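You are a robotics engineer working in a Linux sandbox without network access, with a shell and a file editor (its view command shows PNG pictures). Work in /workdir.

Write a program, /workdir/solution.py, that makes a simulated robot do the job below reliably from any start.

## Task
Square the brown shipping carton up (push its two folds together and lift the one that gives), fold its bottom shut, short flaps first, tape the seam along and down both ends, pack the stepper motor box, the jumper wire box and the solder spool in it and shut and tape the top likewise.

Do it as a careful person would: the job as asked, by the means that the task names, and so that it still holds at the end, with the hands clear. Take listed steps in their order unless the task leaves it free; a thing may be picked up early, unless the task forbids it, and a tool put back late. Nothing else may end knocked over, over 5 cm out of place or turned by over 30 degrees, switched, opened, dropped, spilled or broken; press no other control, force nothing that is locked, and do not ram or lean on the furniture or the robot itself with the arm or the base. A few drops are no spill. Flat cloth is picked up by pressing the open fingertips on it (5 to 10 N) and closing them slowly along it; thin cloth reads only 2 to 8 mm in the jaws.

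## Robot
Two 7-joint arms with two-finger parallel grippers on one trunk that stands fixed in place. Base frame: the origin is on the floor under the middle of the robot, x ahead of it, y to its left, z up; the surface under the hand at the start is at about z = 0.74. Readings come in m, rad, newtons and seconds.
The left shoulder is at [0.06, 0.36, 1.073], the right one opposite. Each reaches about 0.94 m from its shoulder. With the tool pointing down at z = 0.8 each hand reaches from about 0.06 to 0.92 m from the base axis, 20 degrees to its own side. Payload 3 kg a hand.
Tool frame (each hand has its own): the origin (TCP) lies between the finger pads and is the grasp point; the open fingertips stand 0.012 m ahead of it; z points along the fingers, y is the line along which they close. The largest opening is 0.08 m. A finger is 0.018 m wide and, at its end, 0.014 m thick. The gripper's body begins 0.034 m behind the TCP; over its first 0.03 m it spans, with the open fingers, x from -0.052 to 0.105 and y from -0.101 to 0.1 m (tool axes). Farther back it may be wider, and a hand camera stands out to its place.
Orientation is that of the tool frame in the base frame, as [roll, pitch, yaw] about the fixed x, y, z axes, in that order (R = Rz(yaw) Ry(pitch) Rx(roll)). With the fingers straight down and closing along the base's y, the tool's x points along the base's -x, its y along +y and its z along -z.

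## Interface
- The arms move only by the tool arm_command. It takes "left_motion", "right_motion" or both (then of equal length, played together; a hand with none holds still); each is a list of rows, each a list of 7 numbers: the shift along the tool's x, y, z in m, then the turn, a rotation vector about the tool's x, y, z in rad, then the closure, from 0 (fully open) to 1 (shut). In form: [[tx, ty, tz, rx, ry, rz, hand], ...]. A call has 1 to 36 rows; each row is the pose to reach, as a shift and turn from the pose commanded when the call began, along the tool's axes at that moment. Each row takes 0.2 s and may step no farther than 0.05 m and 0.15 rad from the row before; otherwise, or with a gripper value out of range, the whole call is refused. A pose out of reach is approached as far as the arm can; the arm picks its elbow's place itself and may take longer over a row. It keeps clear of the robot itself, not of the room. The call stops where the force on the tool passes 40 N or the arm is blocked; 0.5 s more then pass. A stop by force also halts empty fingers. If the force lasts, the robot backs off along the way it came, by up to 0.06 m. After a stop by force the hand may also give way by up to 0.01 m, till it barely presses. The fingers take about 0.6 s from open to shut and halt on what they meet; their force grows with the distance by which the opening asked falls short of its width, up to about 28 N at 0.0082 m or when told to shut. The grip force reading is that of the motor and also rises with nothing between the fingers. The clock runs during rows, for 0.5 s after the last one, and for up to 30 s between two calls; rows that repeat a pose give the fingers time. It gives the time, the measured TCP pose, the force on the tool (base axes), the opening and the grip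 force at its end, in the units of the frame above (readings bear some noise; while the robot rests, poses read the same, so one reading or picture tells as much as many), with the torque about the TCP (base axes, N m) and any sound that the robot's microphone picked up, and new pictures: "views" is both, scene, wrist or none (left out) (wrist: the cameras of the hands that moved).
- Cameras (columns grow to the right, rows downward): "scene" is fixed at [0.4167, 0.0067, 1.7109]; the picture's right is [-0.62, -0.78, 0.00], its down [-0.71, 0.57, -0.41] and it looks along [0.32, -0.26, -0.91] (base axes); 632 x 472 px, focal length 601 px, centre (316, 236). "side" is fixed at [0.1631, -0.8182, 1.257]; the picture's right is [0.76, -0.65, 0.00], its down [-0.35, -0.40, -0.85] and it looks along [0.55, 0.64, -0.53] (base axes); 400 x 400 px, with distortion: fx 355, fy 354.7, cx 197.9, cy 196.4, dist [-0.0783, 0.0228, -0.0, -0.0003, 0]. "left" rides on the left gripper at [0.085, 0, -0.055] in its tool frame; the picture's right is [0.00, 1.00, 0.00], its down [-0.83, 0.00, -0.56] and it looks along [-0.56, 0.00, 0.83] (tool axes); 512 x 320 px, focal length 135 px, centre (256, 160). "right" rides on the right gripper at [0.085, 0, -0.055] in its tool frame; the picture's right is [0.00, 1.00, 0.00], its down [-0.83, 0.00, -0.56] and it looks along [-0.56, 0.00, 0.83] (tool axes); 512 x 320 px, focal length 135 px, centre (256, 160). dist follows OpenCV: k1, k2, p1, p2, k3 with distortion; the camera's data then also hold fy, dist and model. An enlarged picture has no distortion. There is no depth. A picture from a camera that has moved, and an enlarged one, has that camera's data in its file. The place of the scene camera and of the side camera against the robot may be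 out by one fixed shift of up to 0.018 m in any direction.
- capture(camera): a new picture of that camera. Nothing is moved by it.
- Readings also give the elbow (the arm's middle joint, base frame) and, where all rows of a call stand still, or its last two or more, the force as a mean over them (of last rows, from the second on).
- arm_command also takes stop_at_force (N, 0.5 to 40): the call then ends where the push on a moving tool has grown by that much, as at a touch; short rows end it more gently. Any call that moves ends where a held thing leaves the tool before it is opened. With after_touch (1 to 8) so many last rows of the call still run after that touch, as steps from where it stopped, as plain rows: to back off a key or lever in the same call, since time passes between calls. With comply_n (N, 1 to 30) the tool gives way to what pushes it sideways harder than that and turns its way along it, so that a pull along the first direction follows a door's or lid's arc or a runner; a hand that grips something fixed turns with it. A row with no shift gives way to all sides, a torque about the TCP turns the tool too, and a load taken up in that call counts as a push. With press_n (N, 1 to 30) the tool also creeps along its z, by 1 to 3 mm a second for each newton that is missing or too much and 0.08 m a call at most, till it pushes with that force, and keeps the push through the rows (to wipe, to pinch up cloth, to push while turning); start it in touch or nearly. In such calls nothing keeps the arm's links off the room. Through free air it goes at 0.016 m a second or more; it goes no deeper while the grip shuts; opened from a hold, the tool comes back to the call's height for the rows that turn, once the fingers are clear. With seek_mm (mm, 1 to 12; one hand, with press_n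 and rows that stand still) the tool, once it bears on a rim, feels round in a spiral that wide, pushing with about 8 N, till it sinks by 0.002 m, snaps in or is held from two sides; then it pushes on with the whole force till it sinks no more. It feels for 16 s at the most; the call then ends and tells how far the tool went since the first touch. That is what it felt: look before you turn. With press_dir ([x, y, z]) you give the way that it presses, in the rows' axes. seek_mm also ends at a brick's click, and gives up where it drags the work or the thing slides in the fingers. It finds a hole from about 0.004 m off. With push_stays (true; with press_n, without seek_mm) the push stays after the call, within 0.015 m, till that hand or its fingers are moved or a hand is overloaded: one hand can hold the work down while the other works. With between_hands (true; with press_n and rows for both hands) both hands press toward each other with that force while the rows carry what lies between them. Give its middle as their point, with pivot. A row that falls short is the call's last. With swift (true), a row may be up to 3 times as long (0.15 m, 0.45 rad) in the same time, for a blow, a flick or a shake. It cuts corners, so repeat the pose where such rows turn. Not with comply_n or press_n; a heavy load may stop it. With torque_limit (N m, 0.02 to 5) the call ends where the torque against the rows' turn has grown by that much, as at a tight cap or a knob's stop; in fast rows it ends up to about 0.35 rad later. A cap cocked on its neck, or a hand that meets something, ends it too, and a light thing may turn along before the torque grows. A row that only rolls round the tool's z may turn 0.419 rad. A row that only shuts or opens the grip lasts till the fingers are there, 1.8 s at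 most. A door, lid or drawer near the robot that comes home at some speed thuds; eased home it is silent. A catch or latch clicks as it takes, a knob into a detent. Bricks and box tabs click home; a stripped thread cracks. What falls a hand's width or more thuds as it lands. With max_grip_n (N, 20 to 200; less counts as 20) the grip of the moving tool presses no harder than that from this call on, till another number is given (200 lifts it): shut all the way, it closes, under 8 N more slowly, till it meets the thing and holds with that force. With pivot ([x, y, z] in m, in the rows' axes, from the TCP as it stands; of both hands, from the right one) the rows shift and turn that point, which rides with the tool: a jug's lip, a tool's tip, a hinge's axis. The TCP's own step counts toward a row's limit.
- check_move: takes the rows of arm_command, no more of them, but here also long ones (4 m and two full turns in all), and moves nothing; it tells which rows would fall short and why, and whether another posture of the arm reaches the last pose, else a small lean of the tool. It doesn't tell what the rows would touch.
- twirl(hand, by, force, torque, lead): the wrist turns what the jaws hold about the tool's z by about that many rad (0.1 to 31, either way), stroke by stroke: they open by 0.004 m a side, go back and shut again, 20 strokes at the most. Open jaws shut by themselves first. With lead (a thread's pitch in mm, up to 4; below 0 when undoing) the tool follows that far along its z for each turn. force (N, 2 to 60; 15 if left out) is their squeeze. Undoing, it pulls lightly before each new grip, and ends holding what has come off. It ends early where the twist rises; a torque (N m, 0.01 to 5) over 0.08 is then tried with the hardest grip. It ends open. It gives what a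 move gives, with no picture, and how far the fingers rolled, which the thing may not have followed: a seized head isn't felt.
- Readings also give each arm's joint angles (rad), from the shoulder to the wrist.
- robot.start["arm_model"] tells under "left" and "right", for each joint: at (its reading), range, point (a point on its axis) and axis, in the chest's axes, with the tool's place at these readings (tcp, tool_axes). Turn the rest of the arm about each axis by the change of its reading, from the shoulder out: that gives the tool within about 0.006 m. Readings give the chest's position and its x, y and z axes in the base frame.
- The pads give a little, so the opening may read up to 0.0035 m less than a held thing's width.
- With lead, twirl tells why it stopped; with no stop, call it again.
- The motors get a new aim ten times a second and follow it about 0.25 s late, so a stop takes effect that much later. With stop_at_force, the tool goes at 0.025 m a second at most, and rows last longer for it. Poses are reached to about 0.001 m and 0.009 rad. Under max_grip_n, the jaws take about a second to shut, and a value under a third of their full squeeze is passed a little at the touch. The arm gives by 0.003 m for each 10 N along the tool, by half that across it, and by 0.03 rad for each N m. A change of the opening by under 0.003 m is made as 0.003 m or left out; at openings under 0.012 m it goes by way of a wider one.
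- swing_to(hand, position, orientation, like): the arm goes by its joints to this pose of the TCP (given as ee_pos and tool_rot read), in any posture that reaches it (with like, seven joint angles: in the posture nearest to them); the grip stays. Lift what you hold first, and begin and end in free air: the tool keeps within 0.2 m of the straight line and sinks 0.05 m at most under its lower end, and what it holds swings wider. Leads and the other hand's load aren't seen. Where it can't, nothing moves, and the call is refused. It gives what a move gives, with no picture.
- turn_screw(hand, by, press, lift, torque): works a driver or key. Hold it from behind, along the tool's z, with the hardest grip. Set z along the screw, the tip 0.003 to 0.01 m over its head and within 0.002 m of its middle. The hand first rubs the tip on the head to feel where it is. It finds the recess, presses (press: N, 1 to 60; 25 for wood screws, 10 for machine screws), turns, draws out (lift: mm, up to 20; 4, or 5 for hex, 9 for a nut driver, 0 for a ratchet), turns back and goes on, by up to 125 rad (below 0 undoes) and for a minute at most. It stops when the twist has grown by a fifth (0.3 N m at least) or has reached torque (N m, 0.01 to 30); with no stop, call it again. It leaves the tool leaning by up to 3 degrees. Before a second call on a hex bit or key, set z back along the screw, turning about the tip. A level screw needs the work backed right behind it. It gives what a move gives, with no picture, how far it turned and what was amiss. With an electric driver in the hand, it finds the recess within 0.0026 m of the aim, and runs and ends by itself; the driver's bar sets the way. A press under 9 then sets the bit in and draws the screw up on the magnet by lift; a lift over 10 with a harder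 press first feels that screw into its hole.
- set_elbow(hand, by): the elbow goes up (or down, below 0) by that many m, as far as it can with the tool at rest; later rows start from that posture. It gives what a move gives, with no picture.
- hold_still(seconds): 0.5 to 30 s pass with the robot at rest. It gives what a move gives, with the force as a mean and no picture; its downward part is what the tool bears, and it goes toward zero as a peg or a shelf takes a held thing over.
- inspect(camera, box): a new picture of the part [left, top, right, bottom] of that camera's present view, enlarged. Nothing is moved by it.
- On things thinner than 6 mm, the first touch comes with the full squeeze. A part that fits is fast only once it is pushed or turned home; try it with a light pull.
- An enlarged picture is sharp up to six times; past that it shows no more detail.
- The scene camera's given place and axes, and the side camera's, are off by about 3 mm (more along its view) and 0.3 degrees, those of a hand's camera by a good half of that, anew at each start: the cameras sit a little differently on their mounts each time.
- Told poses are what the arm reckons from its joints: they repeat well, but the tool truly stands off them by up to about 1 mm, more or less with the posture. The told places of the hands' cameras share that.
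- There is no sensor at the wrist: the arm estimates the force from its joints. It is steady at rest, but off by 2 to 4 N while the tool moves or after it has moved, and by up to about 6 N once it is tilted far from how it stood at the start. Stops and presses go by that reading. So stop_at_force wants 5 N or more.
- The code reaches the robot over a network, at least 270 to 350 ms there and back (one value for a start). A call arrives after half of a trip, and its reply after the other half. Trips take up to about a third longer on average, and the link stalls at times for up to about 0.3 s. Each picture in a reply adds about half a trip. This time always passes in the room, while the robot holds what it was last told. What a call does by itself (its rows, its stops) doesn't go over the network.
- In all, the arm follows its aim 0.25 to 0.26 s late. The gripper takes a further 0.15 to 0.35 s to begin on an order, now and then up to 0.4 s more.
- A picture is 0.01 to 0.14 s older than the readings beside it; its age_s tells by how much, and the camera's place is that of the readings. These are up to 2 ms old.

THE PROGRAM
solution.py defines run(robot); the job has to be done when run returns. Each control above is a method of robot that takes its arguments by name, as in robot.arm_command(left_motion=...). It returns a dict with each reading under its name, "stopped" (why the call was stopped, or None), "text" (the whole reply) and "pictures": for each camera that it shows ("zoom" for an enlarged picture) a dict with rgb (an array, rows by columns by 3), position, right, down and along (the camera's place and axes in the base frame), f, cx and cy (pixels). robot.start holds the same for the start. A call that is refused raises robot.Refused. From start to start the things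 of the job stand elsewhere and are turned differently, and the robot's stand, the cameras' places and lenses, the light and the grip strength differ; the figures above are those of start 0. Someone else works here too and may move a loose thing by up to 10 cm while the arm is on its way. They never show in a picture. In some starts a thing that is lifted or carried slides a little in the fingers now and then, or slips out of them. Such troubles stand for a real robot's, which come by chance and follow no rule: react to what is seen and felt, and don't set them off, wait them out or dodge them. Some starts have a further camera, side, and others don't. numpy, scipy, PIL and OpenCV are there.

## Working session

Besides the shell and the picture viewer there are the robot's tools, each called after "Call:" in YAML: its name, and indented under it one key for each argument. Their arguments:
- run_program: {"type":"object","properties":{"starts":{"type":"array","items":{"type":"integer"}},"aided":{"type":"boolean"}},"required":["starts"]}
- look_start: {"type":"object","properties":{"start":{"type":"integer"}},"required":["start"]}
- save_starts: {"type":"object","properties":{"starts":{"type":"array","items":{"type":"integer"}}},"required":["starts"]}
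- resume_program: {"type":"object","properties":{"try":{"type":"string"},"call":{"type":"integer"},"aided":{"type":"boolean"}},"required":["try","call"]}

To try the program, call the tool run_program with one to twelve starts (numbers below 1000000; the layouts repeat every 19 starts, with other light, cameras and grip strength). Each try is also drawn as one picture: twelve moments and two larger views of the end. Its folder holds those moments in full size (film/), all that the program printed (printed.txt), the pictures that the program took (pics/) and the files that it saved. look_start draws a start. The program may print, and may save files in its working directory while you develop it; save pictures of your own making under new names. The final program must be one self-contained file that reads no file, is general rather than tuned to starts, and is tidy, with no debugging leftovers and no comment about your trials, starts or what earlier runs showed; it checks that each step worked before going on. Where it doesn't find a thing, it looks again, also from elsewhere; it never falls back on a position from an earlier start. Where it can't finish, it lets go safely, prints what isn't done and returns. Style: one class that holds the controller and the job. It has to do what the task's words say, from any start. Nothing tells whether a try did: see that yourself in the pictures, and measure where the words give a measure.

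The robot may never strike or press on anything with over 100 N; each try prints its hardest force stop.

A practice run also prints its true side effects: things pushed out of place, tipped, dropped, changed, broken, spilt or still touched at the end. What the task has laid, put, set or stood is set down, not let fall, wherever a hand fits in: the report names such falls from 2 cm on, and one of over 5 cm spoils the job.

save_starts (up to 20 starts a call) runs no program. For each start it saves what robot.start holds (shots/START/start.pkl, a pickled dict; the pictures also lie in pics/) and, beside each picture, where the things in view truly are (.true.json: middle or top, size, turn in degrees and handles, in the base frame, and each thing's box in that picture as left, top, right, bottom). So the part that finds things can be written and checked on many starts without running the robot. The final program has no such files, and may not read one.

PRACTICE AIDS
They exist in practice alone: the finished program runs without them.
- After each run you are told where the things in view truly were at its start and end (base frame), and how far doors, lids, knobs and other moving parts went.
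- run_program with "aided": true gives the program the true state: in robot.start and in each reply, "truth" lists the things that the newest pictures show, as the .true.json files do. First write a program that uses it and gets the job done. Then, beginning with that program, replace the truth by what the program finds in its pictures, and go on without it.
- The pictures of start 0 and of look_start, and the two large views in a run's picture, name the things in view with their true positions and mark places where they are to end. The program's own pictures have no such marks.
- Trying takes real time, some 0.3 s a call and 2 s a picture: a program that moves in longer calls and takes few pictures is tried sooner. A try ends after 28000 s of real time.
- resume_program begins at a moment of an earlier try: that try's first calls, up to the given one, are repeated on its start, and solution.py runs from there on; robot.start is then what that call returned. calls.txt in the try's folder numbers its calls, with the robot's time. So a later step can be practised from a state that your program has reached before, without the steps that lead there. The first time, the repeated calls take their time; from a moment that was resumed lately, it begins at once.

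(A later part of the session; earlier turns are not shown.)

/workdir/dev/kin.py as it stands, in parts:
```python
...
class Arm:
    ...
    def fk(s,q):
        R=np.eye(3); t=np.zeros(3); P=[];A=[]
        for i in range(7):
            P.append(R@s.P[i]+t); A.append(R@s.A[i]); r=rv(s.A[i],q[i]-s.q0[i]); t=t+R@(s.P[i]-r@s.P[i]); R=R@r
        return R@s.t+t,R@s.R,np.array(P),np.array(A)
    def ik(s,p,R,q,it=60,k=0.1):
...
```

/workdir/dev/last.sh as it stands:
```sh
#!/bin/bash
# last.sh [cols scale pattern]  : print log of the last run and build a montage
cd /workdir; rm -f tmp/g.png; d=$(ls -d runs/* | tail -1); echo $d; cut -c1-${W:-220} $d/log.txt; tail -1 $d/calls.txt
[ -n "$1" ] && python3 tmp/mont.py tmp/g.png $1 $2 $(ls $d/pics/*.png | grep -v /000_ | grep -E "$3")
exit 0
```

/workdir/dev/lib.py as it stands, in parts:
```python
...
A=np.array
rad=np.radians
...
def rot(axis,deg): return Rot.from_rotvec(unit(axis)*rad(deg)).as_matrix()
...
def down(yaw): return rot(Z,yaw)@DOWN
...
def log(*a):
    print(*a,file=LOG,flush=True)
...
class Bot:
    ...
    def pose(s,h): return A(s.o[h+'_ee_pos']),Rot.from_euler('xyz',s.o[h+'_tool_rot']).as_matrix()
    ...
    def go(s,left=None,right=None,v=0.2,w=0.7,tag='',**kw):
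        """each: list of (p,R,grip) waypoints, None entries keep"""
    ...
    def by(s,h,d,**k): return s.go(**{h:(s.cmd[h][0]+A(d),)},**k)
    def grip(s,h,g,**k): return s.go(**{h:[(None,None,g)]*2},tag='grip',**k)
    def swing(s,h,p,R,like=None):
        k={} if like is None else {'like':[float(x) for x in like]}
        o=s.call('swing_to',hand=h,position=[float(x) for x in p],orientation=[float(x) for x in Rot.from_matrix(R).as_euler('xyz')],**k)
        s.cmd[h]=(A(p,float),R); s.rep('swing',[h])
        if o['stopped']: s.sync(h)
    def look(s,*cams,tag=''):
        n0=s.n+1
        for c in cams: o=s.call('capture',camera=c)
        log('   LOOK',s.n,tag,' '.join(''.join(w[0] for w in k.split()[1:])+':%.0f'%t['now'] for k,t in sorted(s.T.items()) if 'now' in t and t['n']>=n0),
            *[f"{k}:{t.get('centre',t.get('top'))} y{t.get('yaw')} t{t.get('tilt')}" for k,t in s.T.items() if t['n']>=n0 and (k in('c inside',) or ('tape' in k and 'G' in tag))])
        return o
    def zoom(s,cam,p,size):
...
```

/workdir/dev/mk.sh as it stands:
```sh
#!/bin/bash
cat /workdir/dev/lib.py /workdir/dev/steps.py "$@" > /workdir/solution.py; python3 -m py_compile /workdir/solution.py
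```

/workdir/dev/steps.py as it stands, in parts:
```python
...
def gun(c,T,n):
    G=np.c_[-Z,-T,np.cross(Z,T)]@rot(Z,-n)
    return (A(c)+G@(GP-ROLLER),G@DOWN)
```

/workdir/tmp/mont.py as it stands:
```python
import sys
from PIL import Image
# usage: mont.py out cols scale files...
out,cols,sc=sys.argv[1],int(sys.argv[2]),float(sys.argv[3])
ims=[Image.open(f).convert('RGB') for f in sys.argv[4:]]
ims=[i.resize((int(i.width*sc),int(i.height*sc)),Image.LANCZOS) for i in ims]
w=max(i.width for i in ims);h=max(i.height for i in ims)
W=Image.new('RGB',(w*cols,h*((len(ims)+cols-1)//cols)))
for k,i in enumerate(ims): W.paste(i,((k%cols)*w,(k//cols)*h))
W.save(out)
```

View /workdir/tmp/g.png

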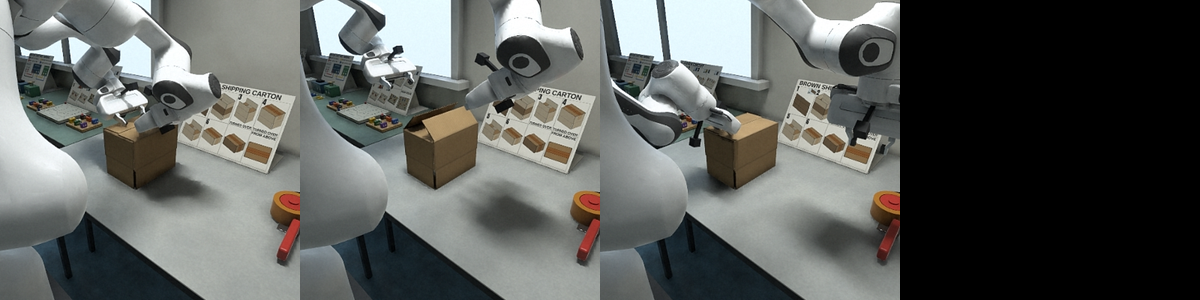

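```bash
cd /workdir
cat > dev/plan.py <<'E'
import sys; sys.path.insert(0,'/workdir/dev')
import os; os.chdir('/workdir/tmp')
exec(open('/workdir/dev/lib.py').read()); exec(open('/workdir/dev/steps.py').read())
from kin import Arm
ARM={h:Arm(h) for h in('left','right')}
HOME={'left':[0,0,0.3,2.2,0,0.9,0.3],'right':[0,0,0.1,2.2,0,0.9,0.1]}
def path(h,poses,q=None,show=True,k=0.05):
    a=ARM[h]; q=A(HOME[h] if q is None else q,float); worst=9; out=[]
    for i,P in enumerate(poses):
        q,e,m=a.ik(A(P[0]),P[1],q,it=80 if i==0 else 25,k=k); J=a.fk(q)[2]
        worst=min(worst,m if e<2e-3 else -e); out.append(q)
        if show and (show is True or i%show==0 or i==len(poses)-1): print(h[0],i,np.round(P[0],2),'q',np.round(q,2),'e%.3f m%.2f'%(e,m),'elb',np.round(J[3],2),'wr',np.round(J[4],2))
    return worst,out
def dirv(a): return A([np.cos(rad(a)),np.sin(rad(a)),0])
E
cat > tmp/p1.py <<'E'
exec(open('/workdir/dev/plan.py').read())
for c,a in(([.636,-.065],180),([.6,-.1],160),([.6,-.1],135)):
  for top in (.9185,.846):
    T=dirv(a); C=A([*c,top]); print(c,a,top)
    P=[gun(C-T*.125-Z*.055,T,0),gun(C-T*.125+Z*.012,T,-10),gun(C+Z*.012,T,-45),gun(C+T*.125+Z*.012,T,-55),gun(C+T*.125-Z*.055,T,-55)]
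    path('right',P,[-0.2,0.5,0.1,1.5,1.4,1.6,0.5],show=2)
E
python3 tmp/p1.py
```

```text
[0.636, -0.065] 180 0.9185
r 0 [ 0.8  -0.07  1.05] q [-0.04  0.91  0.29  1.2   1.44  1.34  1.05] e0.000 m0.82 elb [ 0.36 -0.35  1.21] wr [ 0.73 -0.27  1.09]
r 2 [ 0.54 -0.06  1.09] q [-0.23  0.09  0.44  2.32  1.71  1.4  -0.06] e0.000 m0.71 elb [ 0.17 -0.35  1.38] wr [ 0.48 -0.27  1.15]
r 4 [ 0.39 -0.06  1.  ] q [-0.18 -0.07  0.47  2.76  1.85  1.47 -0.53] e0.000 m0.28 elb [ 0.12 -0.33  1.39] wr [ 0.35 -0.27  1.08]
[0.636, -0.065] 180 0.846
r 0 [ 0.8  -0.07  0.97] q [-0.03  1.03  0.27  1.16  1.44  1.35  0.97] e0.000 m0.70 elb [ 0.37 -0.35  1.17] wr [ 0.73 -0.27  1.02]
r 2 [ 0.54 -0.06  1.02] q [-0.23  0.26  0.45  2.31  1.68  1.36 -0.21] e0.000 m0.73 elb [ 0.22 -0.36  1.36] wr [ 0.49 -0.27  1.09]
r 4 [ 0.39 -0.06  0.93] q [-0.25  0.23  0.52  2.69  1.8   1.4  -0.74] e0.000 m0.35 elb [ 0.21 -0.36  1.36] wr [ 0.37 -0.27  1.01]
[0.6, -0.1] 160 0.9185
r 0 [ 0.76 -0.16  1.05] q [-0.25  0.55  0.36  1.79  1.73  1.15  0.76] e0.000 m1.13 elb [ 0.29 -0.39  1.3 ] wr [ 0.63 -0.33  1.11]
r 2 [ 0.51 -0.07  1.09] q [-0.21 -0.17  0.54  2.58  2.16  1.21 -0.16] e0.000 m0.45 elb [ 0.08 -0.32  1.4 ] wr [ 0.39 -0.24  1.16]
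r 4 [ 0.36 -0.01  1.  ] q [ 0.16 -0.2   0.5   2.88  2.54  1.26 -0.64] e0.000 m0.15 elb [ 0.06 -0.32  1.4 ] wr [ 0.27 -0.2   1.08]
[0.6, -0.1] 160 0.846
r 0 [ 0.76 -0.16  0.97] q [-0.27  0.69  0.38  1.76  1.71  1.14  0.65] e0.000 m1.04 elb [ 0.32 -0.4   1.27] wr [ 0.64 -0.33  1.04]
r 2 [ 0.51 -0.07  1.02] q [-0.31  0.05  0.63  2.57  2.16  1.23 -0.37] e0.000 m0.46 elb [ 0.15 -0.34  1.39] wr [ 0.4  -0.25  1.1 ]
r 4 [ 0.36 -0.01  0.93] q [-0.19  0.17  0.76  2.82  2.46  1.35 -0.93] e0.000 m0.21 elb [ 0.18 -0.33  1.37] wr [ 0.29 -0.21  1.02]
[0.6, -0.1] 135 0.9185
r 0 [ 0.72 -0.22  1.05] q [-0.31  0.3   0.39  2.13  2.23  0.98  0.47] e0.000 m0.63 elb [ 0.23 -0.38  1.35] wr [ 0.54 -0.34  1.12]
r 2 [ 0.53 -0.03  1.09] q [-0.09 -0.15  0.66  2.51  2.84  0.86 -0.49] e0.000 m0.02 elb [ 0.08 -0.31  1.4 ] wr [ 0.37 -0.16  1.17]
r 4 [0.42 0.08 1.  ] q [-0.19  0.11  1.08  2.6   2.86  1.1  -1.11] e0.133 m0.00 elb [ 0.15 -0.3   1.38] wr [ 0.28 -0.09  1.08]
[0.6, -0.1] 135 0.846
r 0 [ 0.72 -0.22  0.97] q [-0.43  0.48  0.5   2.11  2.22  1.    0.31] e0.000 m0.64 elb [ 0.27 -0.41  1.32] wr [ 0.55 -0.34  1.06]
r 2 [ 0.53 -0.03  1.02] q [-0.26  0.06  0.8   2.54  2.86  1.02 -0.68] e0.000 m0.00 elb [ 0.15 -0.32  1.38] wr [ 0.38 -0.17  1.1 ]
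r 4 [0.42 0.08 0.93] q [-0.59  1.19  1.23  2.53  2.85  1.16 -1.98] e0.000 m0.01 elb [ 0.36 -0.47  1.16] wr [ 0.33 -0.12  0.97]
```

```bash
cd /workdir; grep -n "" runs/022_start2/calls.txt | sed -n 110,114p; cat > dev/e9.py <<'E'
def run(robot):
    b=Bot(robot)
    c=A([.637,-.0655,.9185])
    b.swing('right',A([.6,-.5,1.0]),down(5),[-0.2,0.1,0,2.1,0,0.9,0])
    b.go(right=(None,None,0.3))
    G=rot(Z,5); o=A([.601,-.5992,.769])-G@A([-.126,-.022,0]); p=o+G@GP
    b.go(right=(p+Z*0.05,)); b.go(right=(p,),v=0.05); b.grip('right',1,max_grip_n=200)
    b.by('right',Z*0.25)
    T=-X; w=c+X*0.125
    b.go(right=gun(w+A([.0,-.2,.05]),T,0),tag='+')
    b.go(right=[gun(w+A([.02,0,.05]),T,0),gun(w+A([.02,0,-.055]),T,0)],tag='+')
    b.look('side'); b.zoom('side',w,0.25)
    b.go(right=gun(w+A([-.01,0,-.055]),T,0),v=0.01,stop_at_force=5,tag='wall'); log('roller',b.pose('right')[0]-gun(0*Z,T,0)[0]-w)
    b.zoom('side',w,0.2); b.look('side')
E
dev/mk.sh dev/e9.py
```

```text
110:110 227.5 s arm_command
111:111 230.5 s arm_command
112:112 230.9 s capture
113:113 231.3 s capture
114:114 233.5 s arm_command
```

Call:
resume_program:
  try: "022_start2"
  call: 113
  aided: true

```text
start 2: the program crashed; ended at 249 s after 7 calls; force stops 0; side effects: spares carton back bottom is still touched; spares carton front bottom is still touched; spares gun is still touched; picture: runs/023_start2/film.png
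truly, at the start (base frame, m): brown shipping carton middle [0.562, -0.084, 0.742], turned -93.0 degrees; stepper motor box middle [0.848, -0.01, 0.764], turned 120.0 degrees; brown shipping carton inside top [0.518, -0.081, 0.818], turned -93.0 degrees; jumper wire box middle [0.636, 0.107, 0.755], turned 81.0 degrees; solder spool middle [0.813, 0.095, 0.755], turned 72.0 degrees; brown shipping carton back wall middle [0.553, -0.233, 0.751], turned to 178.0 degrees (shut 90.0, open 0.0); brown shipping carton right wall middle [0.551, -0.269, 0.744], turned to 2.0 degrees (shut 90.0, open 0.0); brown shipping carton back top flap middle [0.642, -0.238, 0.751], turned to 0.0 degrees (shut 90.0, open 0.0); brown shipping carton back bottom flap middle [0.465, -0.228, 0.751], turned to 0.0 degrees (shut 90.0, open 0.0); brown shipping carton right bottom flap middle [0.467, -0.264, 0.744], turned to -0.0 degrees (shut 90.0, open 0.0); purple resistor block middle [0.712, 0.418, 0.765], turned -90.0 degrees; brown shipping carton front top flap middle [0.651, -0.089, 0.742], turned to 0.0 degrees (shut 90.0, open 0.0); brown shipping carton left wall middle [0.564, -0.049, 0.748], turned to 2.0 degrees (shut 90.0, open 0.0); brown shipping carton front bottom flap middle [0.473, -0.079, 0.742], turned to 0.0 degrees (shut 90.0, open 0.0); brown shipping carton left top flap middle [0.649, -0.053, 0.748], turned to 0.0 degrees (shut 90.0, open 0.0); blue resistor block middle [0.782, 0.418, 0.765], turned -90.0 degrees
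truly, at the end (base frame, m): brown shipping carton middle [0.634, -0.142, 0.866], turned 0.0 degrees; stepper motor box middle [0.848, -0.01, 0.764], turned 120.0 degrees; brown shipping carton inside top [0.634, -0.065, 0.911], turned 0.0 degrees; jumper wire box middle [0.8, 0.22, 0.755], turned 81.0 degrees; solder spool middle [0.813, 0.095, 0.755], turned 72.0 degrees; brown shipping carton left bottom flap middle [0.563, -0.067, 0.913], turned to 90.9 degrees (shut 90.0, open 0.0); red tape gun middle [0.773, -0.41, 1.067], turned -25.0 degrees; brown shipping carton left wall middle [0.525, -0.065, 0.866], turned to 87.4 degrees (shut 90.0, open 0.0); brown shipping carton front bottom flap middle [0.634, -0.104, 0.917], turned to 90.3 degrees (shut 90.0, open 0.0); brown shipping carton back bottom flap middle [0.64, -0.027, 0.917], turned to 90.3 degrees (shut 90.0, open 0.0); brown shipping carton back wall middle [0.64, 0.011, 0.866], turned to 92.6 degrees (shut 90.0, open 0.0); brown shipping carton left top flap middle [0.525, -0.065, 0.781], turned to 0.0 degrees (shut 90.0, open 0.0); brown shipping carton right bottom flap middle [0.711, -0.064, 0.913], turned to 90.1 degrees (shut 90.0, open 0.0); brown shipping carton front top flap middle [0.634, -0.141, 0.778], turned to 1.3 degrees (shut 90.0, open 0.0); brown shipping carton right wall middle [0.749, -0.066, 0.866], turned to 87.4 degrees (shut 90.0, open 0.0); leaflet middle [1.01, -0.223, 0.873], turned -90.0 degrees
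truly, parts that move: brown shipping carton back wall turns from 90 (shut) to 0 (open) degrees: 178 at the start, 92.5 to 178 on the way, 92.6 at the end; brown shipping carton right wall turns from 90 (shut) to 0 (open) degrees: 2 at the start, 2 to 87.5 on the way, 87.4 at the end; brown shipping carton back top flap turns from 90 (shut) to 0 (open) degrees: 0 at the start, 0 to 0 on the way, 0 at the end; brown shipping carton back bottom flap turns from 90 (shut) to 0 (open) degrees: 0 at the start, 0 to 90.3 on the way, 90.3 at the end; brown shipping carton right bottom flap turns from 90 (shut) to 0 (open) degrees: -0 at the start, -0 to 90.1 on the way, 90.1 at the end; brown shipping carton front top flap turns from 90 (shut) to 0 (open) degrees: 0 at the start, 0 to 1.6 on the way, 1.3 at the end; brown shipping carton left wall turns from 90 (shut) to 0 (open) degrees: 2 at the start, 2 to 87.5 on the way, 87.4 at the end; brown shipping carton front bottom flap turns from 90 (shut) to 0 (open) degrees: 0 at the start, 0 to 90.3 on the way, 90.3 at the end
reach
```

```bash
cd /workdir; dev/last.sh 4 0.75 'side|zoom'
```

```text
runs/023_start2
#1 t235 swing r p[ 0.5996 -0.4996  0.9998] e[-0.4  0.4 -0.2] er0.2 F[2.3, 0.1, 0.4] gap0.0563 g0.0 M[-0.01, 0.03, -0.01] q[-0.53  0.11  0.28  2.13 -0.04  0.91 -0.32]
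#5 t242 grip r p[ 0.6515 -0.5949  0.7693] e[-0.3 -0.1  0.3] er0.2 F[1.6, -1.2, -0.6] gap0.0221 g25.2
#7 t249 + r p[ 0.735  -0.4085  1.093 ] e[ -68.  -143.   -57.5] er53.9 F[1.8, 0.7, -3.4] gap0.0221 g24.6 M[0.1, 0.31, 0.19] q[-0.54  1.11  0.77  0.57  0.2   2.06  0.78]
    !! ['right hand out of reach, approached as far as the arm can: row 10 (row 10: the arm is stretched; short by 0.02']
120 248.6 s arm_commandTraceback (most recent call last):
  File "/workdir/tmp/mont.py", line 7, in <module>
    w=max(i.width for i in ims);h=max(i.height for i in ims)
ValueError: max() iterable argument is empty
```

View /workdir/tmp/g.png

```text
The path /workdir/tmp/g.png does not exist. Please provide a valid path.
```

```bash
cd /workdir; ls; cat dev/lib.py; cat dev/steps.py; cat dev/e9.py; cat dev/mk.sh dev/last.sh
```

```text
__pycache__
dev
pics
runs
shots
solution.py
start0
tmp
import numpy as np, json, time
from scipy.spatial.transform import Rotation as Rot
A=np.array
rad=np.radians
def unit(v):
    v=A(v,float); return v/np.linalg.norm(v)
def rot(axis,deg): return Rot.from_rotvec(unit(axis)*rad(deg)).as_matrix()
X,Y,Z=np.eye(3)
DOWN=np.diag([-1.,1,-1])
def down(yaw): return rot(Z,yaw)@DOWN
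def frame(z,x):
    z=unit(z); x=unit(A(x,float)-z*np.dot(x,z)); return np.c_[x,np.cross(z,x),z]
LOG=open('log.txt','w')
def log(*a):
    print(*a,file=LOG,flush=True)
np.set_printoptions(precision=4,suppress=True,linewidth=200)
class Bot:
    def __init__(s,robot,grip=None):
        s.r=robot; s.o=robot.start; s.cmd={}; s.g={}; s.T={}; s.n=0
        for h in('left','right'):
            s.sync(h); s.g[h]=1.0 if s.o[h+'_grasp_force']>5 else float(np.clip(1-s.o[h+'_finger_gap']/0.08,0,1))
        s.note(s.o)
    def pose(s,h): return A(s.o[h+'_ee_pos']),Rot.from_euler('xyz',s.o[h+'_tool_rot']).as_matrix()
    def sync(s,h): s.cmd[h]=s.pose(h)
    def note(s,o):
        for t in o.get('truth',[]) or []: s.T[t['name'].replace('brown shipping carton','c')]=dict(t,n=s.n)
    def call(s,name,**k):
        s.n+=1
        o=getattr(s.r,name)(**k); 
        if o.get('pictures'): s.note(o)
        if 'left_ee_pos' in o: s.o=o
        return o
    def rep(s,tag,hs):
        o=s.o
        extra=[l for l in o['text'].split('\n') if not l.startswith(('time_s','left_','right_','chest','left joints','right joints','stops so far'))]
        for h in (hs if tag or extra else []):
            p,R=s.pose(h); e=p-s.cmd[h][0]; er=np.degrees(Rot.from_matrix(R@s.cmd[h][1].T).magnitude())
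            log(f"#{s.n} t{o['time_s']:.0f} {tag} {h[0]} p{p} e{np.round(e*1000,1)} er{er:.1f} F{o[h+'_force']} gap{o[h+'_finger_gap']} g{o[h+'_grasp_force']}"+(f" M{o[h+'_wrist_torque']} q{np.round(o[h+'_joint angles'],2)}" if '+' in tag or tag=='swing' else ''))
        if extra: log('    !!',[e[:110] for e in extra])
    def go(s,left=None,right=None,v=0.2,w=0.7,tag='',**kw):
        """each: list of (p,R,grip) waypoints, None entries keep"""
        P={h:(q if isinstance(q,list) else [q]) for h,q in(('left',left),('right',right)) if q is not None}
        n=max(len(q) for q in P.values()); cur={h:(*s.cmd[h],s.g[h]) for h in P}; rows={h:[] for h in P}
        for i in range(n):
            nxt={};k=1
            for h in P:
                q=tuple(P[h][min(i,len(P[h])-1)])+(None,None)
                nxt[h]=tuple(c if a is None else a for a,c in zip(q[:3],cur[h]))
                d=np.linalg.norm(A(nxt[h][0])-cur[h][0]); a=Rot.from_matrix(cur[h][1].T@nxt[h][1]).magnitude()
                k=max(k,int(np.ceil(d/min(v*.2,.049)-1e-6)),int(np.ceil(a/min(w*.2,.148)-1e-6)))
            for h in P:
                rv=Rot.from_matrix(cur[h][1].T@nxt[h][1]).as_rotvec()
                for j in range(1,k+1):
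                    rows[h].append((A(cur[h][0])+(A(nxt[h][0])-cur[h][0])*j/k,cur[h][1]@Rot.from_rotvec(rv*j/k).as_matrix(),nxt[h][2]))
            cur=nxt
        N=len(next(iter(rows.values())))
        for a in range(0,N,36):
            m={}
            for h in P:
                p0,R0=s.cmd[h]
                m[h+'_motion']=[[*map(float,R0.T@(p-p0)),*map(float,Rot.from_matrix(R0.T@R).as_rotvec()),float(g)] for p,R,g in rows[h][a:a+36]]
            o=s.call('arm_command',**m,**kw)
            for h in P:
                p,R,g=rows[h][a:a+36][-1]; s.cmd[h]=(p,R); s.g[h]=g
            s.rep(tag,P)
            for h in P:
                if o['stopped'] or 'press_n' in kw or 'comply_n' in kw or np.linalg.norm(s.pose(h)[0]-s.cmd[h][0])>0.015: s.sync(h)
            if o['stopped'] or 'out of reach' in o['text']:
                if 'out of reach' in o['text']: raise SystemExit('reach')
                break
        return o
    def by(s,h,d,**k): return s.go(**{h:(s.cmd[h][0]+A(d),)},**k)
    def grip(s,h,g,**k): return s.go(**{h:[(None,None,g)]*2},tag='grip',**k)
    def swing(s,h,p,R,like=None):
        k={} if like is None else {'like':[float(x) for x in like]}
        o=s.call('swing_to',hand=h,position=[float(x) for x in p],orientation=[float(x) for x in Rot.from_matrix(R).as_euler('xyz')],**k)
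        s.cmd[h]=(A(p,float),R); s.rep('swing',[h])
        if o['stopped']: s.sync(h)
    def look(s,*cams,tag=''):
        n0=s.n+1
        for c in cams: o=s.call('capture',camera=c)
        log('   LOOK',s.n,tag,' '.join(''.join(w[0] for w in k.split()[1:])+':%.0f'%t['now'] for k,t in sorted(s.T.items()) if 'now' in t and t['n']>=n0),
            *[f"{k}:{t.get('centre',t.get('top'))} y{t.get('yaw')} t{t.get('tilt')}" for k,t in s.T.items() if t['n']>=n0 and (k in('c inside',) or ('tape' in k and 'G' in tag))])
        return o
    def zoom(s,cam,p,size):
        c=s.r.start['pictures'].get(cam) if cam in('scene','side') else None
        if c is None:
            if not hasattr(s,'cams'): s.cams={}
            if cam not in s.cams or cam in('left','right'): s.cams[cam]=s.call('capture',camera=cam)['pictures'][cam]
            c=s.cams[cam]
        d=A(p)-c['position']; z=d@c['along']; u=c['cx']+c['f']*(d@c['right'])/z; v=c['cy']+c['f']*(d@c['down'])/z; r=c['f']*size/z/2
        H,W=c['rgb'].shape[:2]
        return s.call('inspect',camera=cam,box=[int(max(0,u-r)),int(max(0,v-r)),int(min(W,u+r)),int(min(H,v+r))])
TZ=0.74
def both(b,P,**k): return b.go(left=[p[0] for p in P],right=[p[1] for p in P],**k)
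def flat_pose(b):
    a=A(b.T['c back wall']['pivot']); u=A(b.T['c left wall']['pivot'])-a; u[2]=0; u=unit(u); a[2]=TZ
    return a+0.185*u,np.degrees(np.arctan2(u[1],u[0]))
def square(b,B,u=Y):
    w=np.cross(Z,u); C=B-0.22*u; a=B-0.37*u; z=Z*0.015; g=0.3
    RL,RR=frame(-Z,u),frame(-Z,-u)
    b.go(left=(B+u*0.025+Z*0.06,RL,g),right=(a-u*0.025+Z*0.06,RR,g))
    b.go(left=[(B+u*0.025+z,),(B+u*0.007+z,)],right=[(a-u*0.025+z,),(a-u*0.007+z,)],v=0.04,tag='clamp')
    def at(ang,F):
        t=rad(ang); d=F/2400
        tilt=22*np.clip((ang-20)/25,0,1); e=B+u*(0.018-d)+Z*0.003
        back=max(0,0.019-0.068/np.tan(t))+max(0,ang-112)*0.0012
        L=(e+rot(w,tilt)@(-0.009*u+0.012*Z)+u*back,rot(w,tilt)@RL)
        depth=0.005+0.012*np.clip((ang-30)/50,0,1)
        lean=rot(w,35*np.clip((ang-55)/50,0,1))
        c=C+u*(-0.15*np.cos(t)-0.003*np.sin(t)+d)+Z*(0.003+0.153*np.sin(t))
        return L,(c+lean@(-0.009*u+(0.012-depth)*Z),lean@RR)
    def sweep(angs,F=lambda a:0,**k): both(b,[at(x,F(x)) for x in angs],**k)
    sweep([2],lambda a:28,v=0.02,tag='push')
    sweep(range(3,12),lambda a:28,v=0.04)
    sweep(range(12,61,2),lambda a:max(2,28*(12/a)**1.6),v=0.05)
    sweep(range(60,115,3),v=0.08)
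    sweep(range(114,135,2),v=0.08,tag='134')
    b.call('hold_still',seconds=2)
    b.go(right=[(at(x,0)[1][0]+Z*0.0006*(134-x),) for x in range(134,85,-3)],v=0.08)
    b.go(right=(b.cmd['right'][0]-u*0.09+Z*0.02,RR),left=(b.cmd['left'][0]+u*0.04+Z*0.18,RL))
def flap_pose(c,Q,half,s,th,r,ph,F=0,back=0,g=0.3,along=0):
    t=rad(th); i=-s*Y; R=frame(i*np.cos(rad(ph))-Z*np.sin(rad(ph)),Z)
    d=i*np.sin(t)+Z*np.cos(t); n=-i*np.cos(t)+Z*np.sin(t)
    k=min((R@A([x,0,.012]) for x in(-.009,.009)),key=lambda v:v@n)
    return (c+Q@(-i*(half+back)+r*d+n*(0.0015-F/3000)-k+X*along),Q@R,g)
def box_pose(b):
    T=b.T; l,r=A(T['c left wall']['centre']),A(T['c right wall']['centre']); d=l-r
    return (l+r)/2,np.degrees(np.arctan2(d[1],d[0]))
def chk(o):
    if o['stopped']: raise SystemExit('stopped')
    return o
ROLLER=A([.107,-.063,0]); GP=A([-.075,-.022,0])
def gun(c,T,n):
    G=np.c_[-Z,-T,np.cross(Z,T)]@rot(Z,-n)
    return (A(c)+G@(GP-ROLLER),G@DOWN)
def run(robot):
    b=Bot(robot)
    c=A([.637,-.0655,.9185])
    b.swing('right',A([.6,-.5,1.0]),down(5),[-0.2,0.1,0,2.1,0,0.9,0])
    b.go(right=(None,None,0.3))
    G=rot(Z,5); o=A([.601,-.5992,.769])-G@A([-.126,-.022,0]); p=o+G@GP
    b.go(right=(p+Z*0.05,)); b.go(right=(p,),v=0.05); b.grip('right',1,max_grip_n=200)
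    b.by('right',Z*0.25)
    T=-X; w=c+X*0.125
    b.go(right=gun(w+A([.0,-.2,.05]),T,0),tag='+')
    b.go(right=[gun(w+A([.02,0,.05]),T,0),gun(w+A([.02,0,-.055]),T,0)],tag='+')
    b.look('side'); b.zoom('side',w,0.25)
    b.go(right=gun(w+A([-.01,0,-.055]),T,0),v=0.01,stop_at_force=5,tag='wall'); log('roller',b.pose('right')[0]-gun(0*Z,T,0)[0]-w)
    b.zoom('side',w,0.2); b.look('side')
#!/bin/bash
cat /workdir/dev/lib.py /workdir/dev/steps.py "$@" > /workdir/solution.py; python3 -m py_compile /workdir/solution.py
#!/bin/bash
# last.sh [cols scale pattern]  : print log of the last run and build a montage
cd /workdir; rm -f tmp/g.png; d=$(ls -d runs/* | tail -1); echo $d; cut -c1-${W:-220} $d/log.txt; tail -1 $d/calls.txt
[ -n "$1" ] && python3 tmp/mont.py tmp/g.png $1 $2 $(ls $d/pics/*.png | grep -v /000_ | grep -E "$3")
exit 0
```

```bash
cd /workdir; cat dev/kin.py; cat dev/plan.py; cat dev/vis.py; ls tries 2>/dev/null; nproc; free -g
```

```text
import numpy as np, pickle
from scipy.spatial.transform import Rotation as Rot
M=pickle.load(open('/workdir/shots/0/start.pkl','rb'))['arm_model']
CH=np.array([0,0,1.073])
def rv(a,t):
    K=np.array([[0,-a[2],a[1]],[a[2],0,-a[0]],[-a[1],a[0],0]]); return np.eye(3)+np.sin(t)*K+(1-np.cos(t))*K@K
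class Arm:
    def __init__(s,h):
        m=M[h]; s.q0=np.array(m['at']); s.lim=np.array(m['range']); s.P=np.array(m['point'])+CH; s.A=np.array(m['axis']); s.A/=np.linalg.norm(s.A,axis=1)[:,None]
        s.t=np.array(m['tcp'])+CH; s.R=Rot.from_matrix(np.array(m['tool_axes']).T).as_matrix()
    def fk(s,q):
        R=np.eye(3); t=np.zeros(3); P=[];A=[]
        for i in range(7):
            P.append(R@s.P[i]+t); A.append(R@s.A[i]); r=rv(s.A[i],q[i]-s.q0[i]); t=t+R@(s.P[i]-r@s.P[i]); R=R@r
        return R@s.t+t,R@s.R,np.array(P),np.array(A)
    def ik(s,p,R,q,it=60,k=0.1):
        q=np.array(q,float); mid=s.lim.mean(1); half=(s.lim[:,1]-s.lim[:,0])/2
        for i in range(it):
            t,Rt,P,A=s.fk(q); e=np.r_[p-t,0.3*Rot.from_matrix(R@Rt.T).as_rotvec()]
            J=np.r_[np.cross(A,t-P).T,0.3*A.T]; Ji=J.T@np.linalg.inv(J@J.T+1e-4*np.eye(6))
            d=Ji@e
            if i<it-6: d+=(np.eye(7)-Ji@J)@(-k*((q-mid)/half)**5*3)
            q=np.clip(q+d*min(1,0.4/max(1e-9,abs(d).max())),s.lim[:,0],s.lim[:,1])
        return q,np.linalg.norm(e),min((q-s.lim[:,0]).min(),(s.lim[:,1]-q).min())
import sys; sys.path.insert(0,'/workdir/dev')
import os; os.chdir('/workdir/tmp')
exec(open('/workdir/dev/lib.py').read()); exec(open('/workdir/dev/steps.py').read())
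from kin import Arm
ARM={h:Arm(h) for h in('left','right')}
HOME={'left':[0,0,0.3,2.2,0,0.9,0.3],'right':[0,0,0.1,2.2,0,0.9,0.1]}
def path(h,poses,q=None,show=True,k=0.05):
    a=ARM[h]; q=A(HOME[h] if q is None else q,float); worst=9; out=[]
    for i,P in enumerate(poses):
        q,e,m=a.ik(A(P[0]),P[1],q,it=80 if i==0 else 25,k=k); J=a.fk(q)[2]
        worst=min(worst,m if e<2e-3 else -e); out.append(q)
        if show and (show is True or i%show==0 or i==len(poses)-1): print(h[0],i,np.round(P[0],2),'q',np.round(q,2),'e%.3f m%.2f'%(e,m),'elb',np.round(J[3],2),'wr',np.round(J[4],2))
    return worst,out
def dirv(a): return A([np.cos(rad(a)),np.sin(rad(a)),0])
import numpy as np, json, cv2
from PIL import Image
def load(f):
    c=json.load(open(f.replace('.png','.json')))
    for k in('position','right','down','along'): c[k]=np.array(c[k])
    c['rgb']=np.array(Image.open(f).convert('RGB')); return c
def proj(c,P):
    d=np.asarray(P)-c['position']; z=d@c['along']; x=d@c['right']/z; y=d@c['down']/z
    if 'dist' in c:
        k1,k2,p1,p2,k3=c['dist']; r=x*x+y*y; k=1+k1*r+k2*r*r+k3*r**3
        x,y=x*k+2*p1*x*y+p2*(r+2*x*x),y*k+p1*(r+2*y*y)+2*p2*x*y
    return np.stack([c['cx']+c['f']*x,c['cy']+c.get('fy',c['f'])*y],-1)
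def back(c,u,v,z):
    d=c['along']+c['right']*(u-c['cx'])/c['f']+c['down']*(v-c['cy'])/c['f']
    return c['position']+d*(z-c['position'][2])/d[2]
def ortho(c,o,ex,ey,w,h,res):
    U,V=np.meshgrid(np.arange(w),np.arange(h))
    P=np.asarray(o)+U[...,None]*res*np.asarray(ex)+V[...,None]*res*np.asarray(ey)
    q=proj(c,P).astype(np.float32)-0.5
    return cv2.remap(c['rgb'],q[...,0],q[...,1],cv2.INTER_LINEAR)
2
               total        used        free      shared  buff/cache   available
Mem:               3           0           3           0           0           3
Swap:              0           0           0
```

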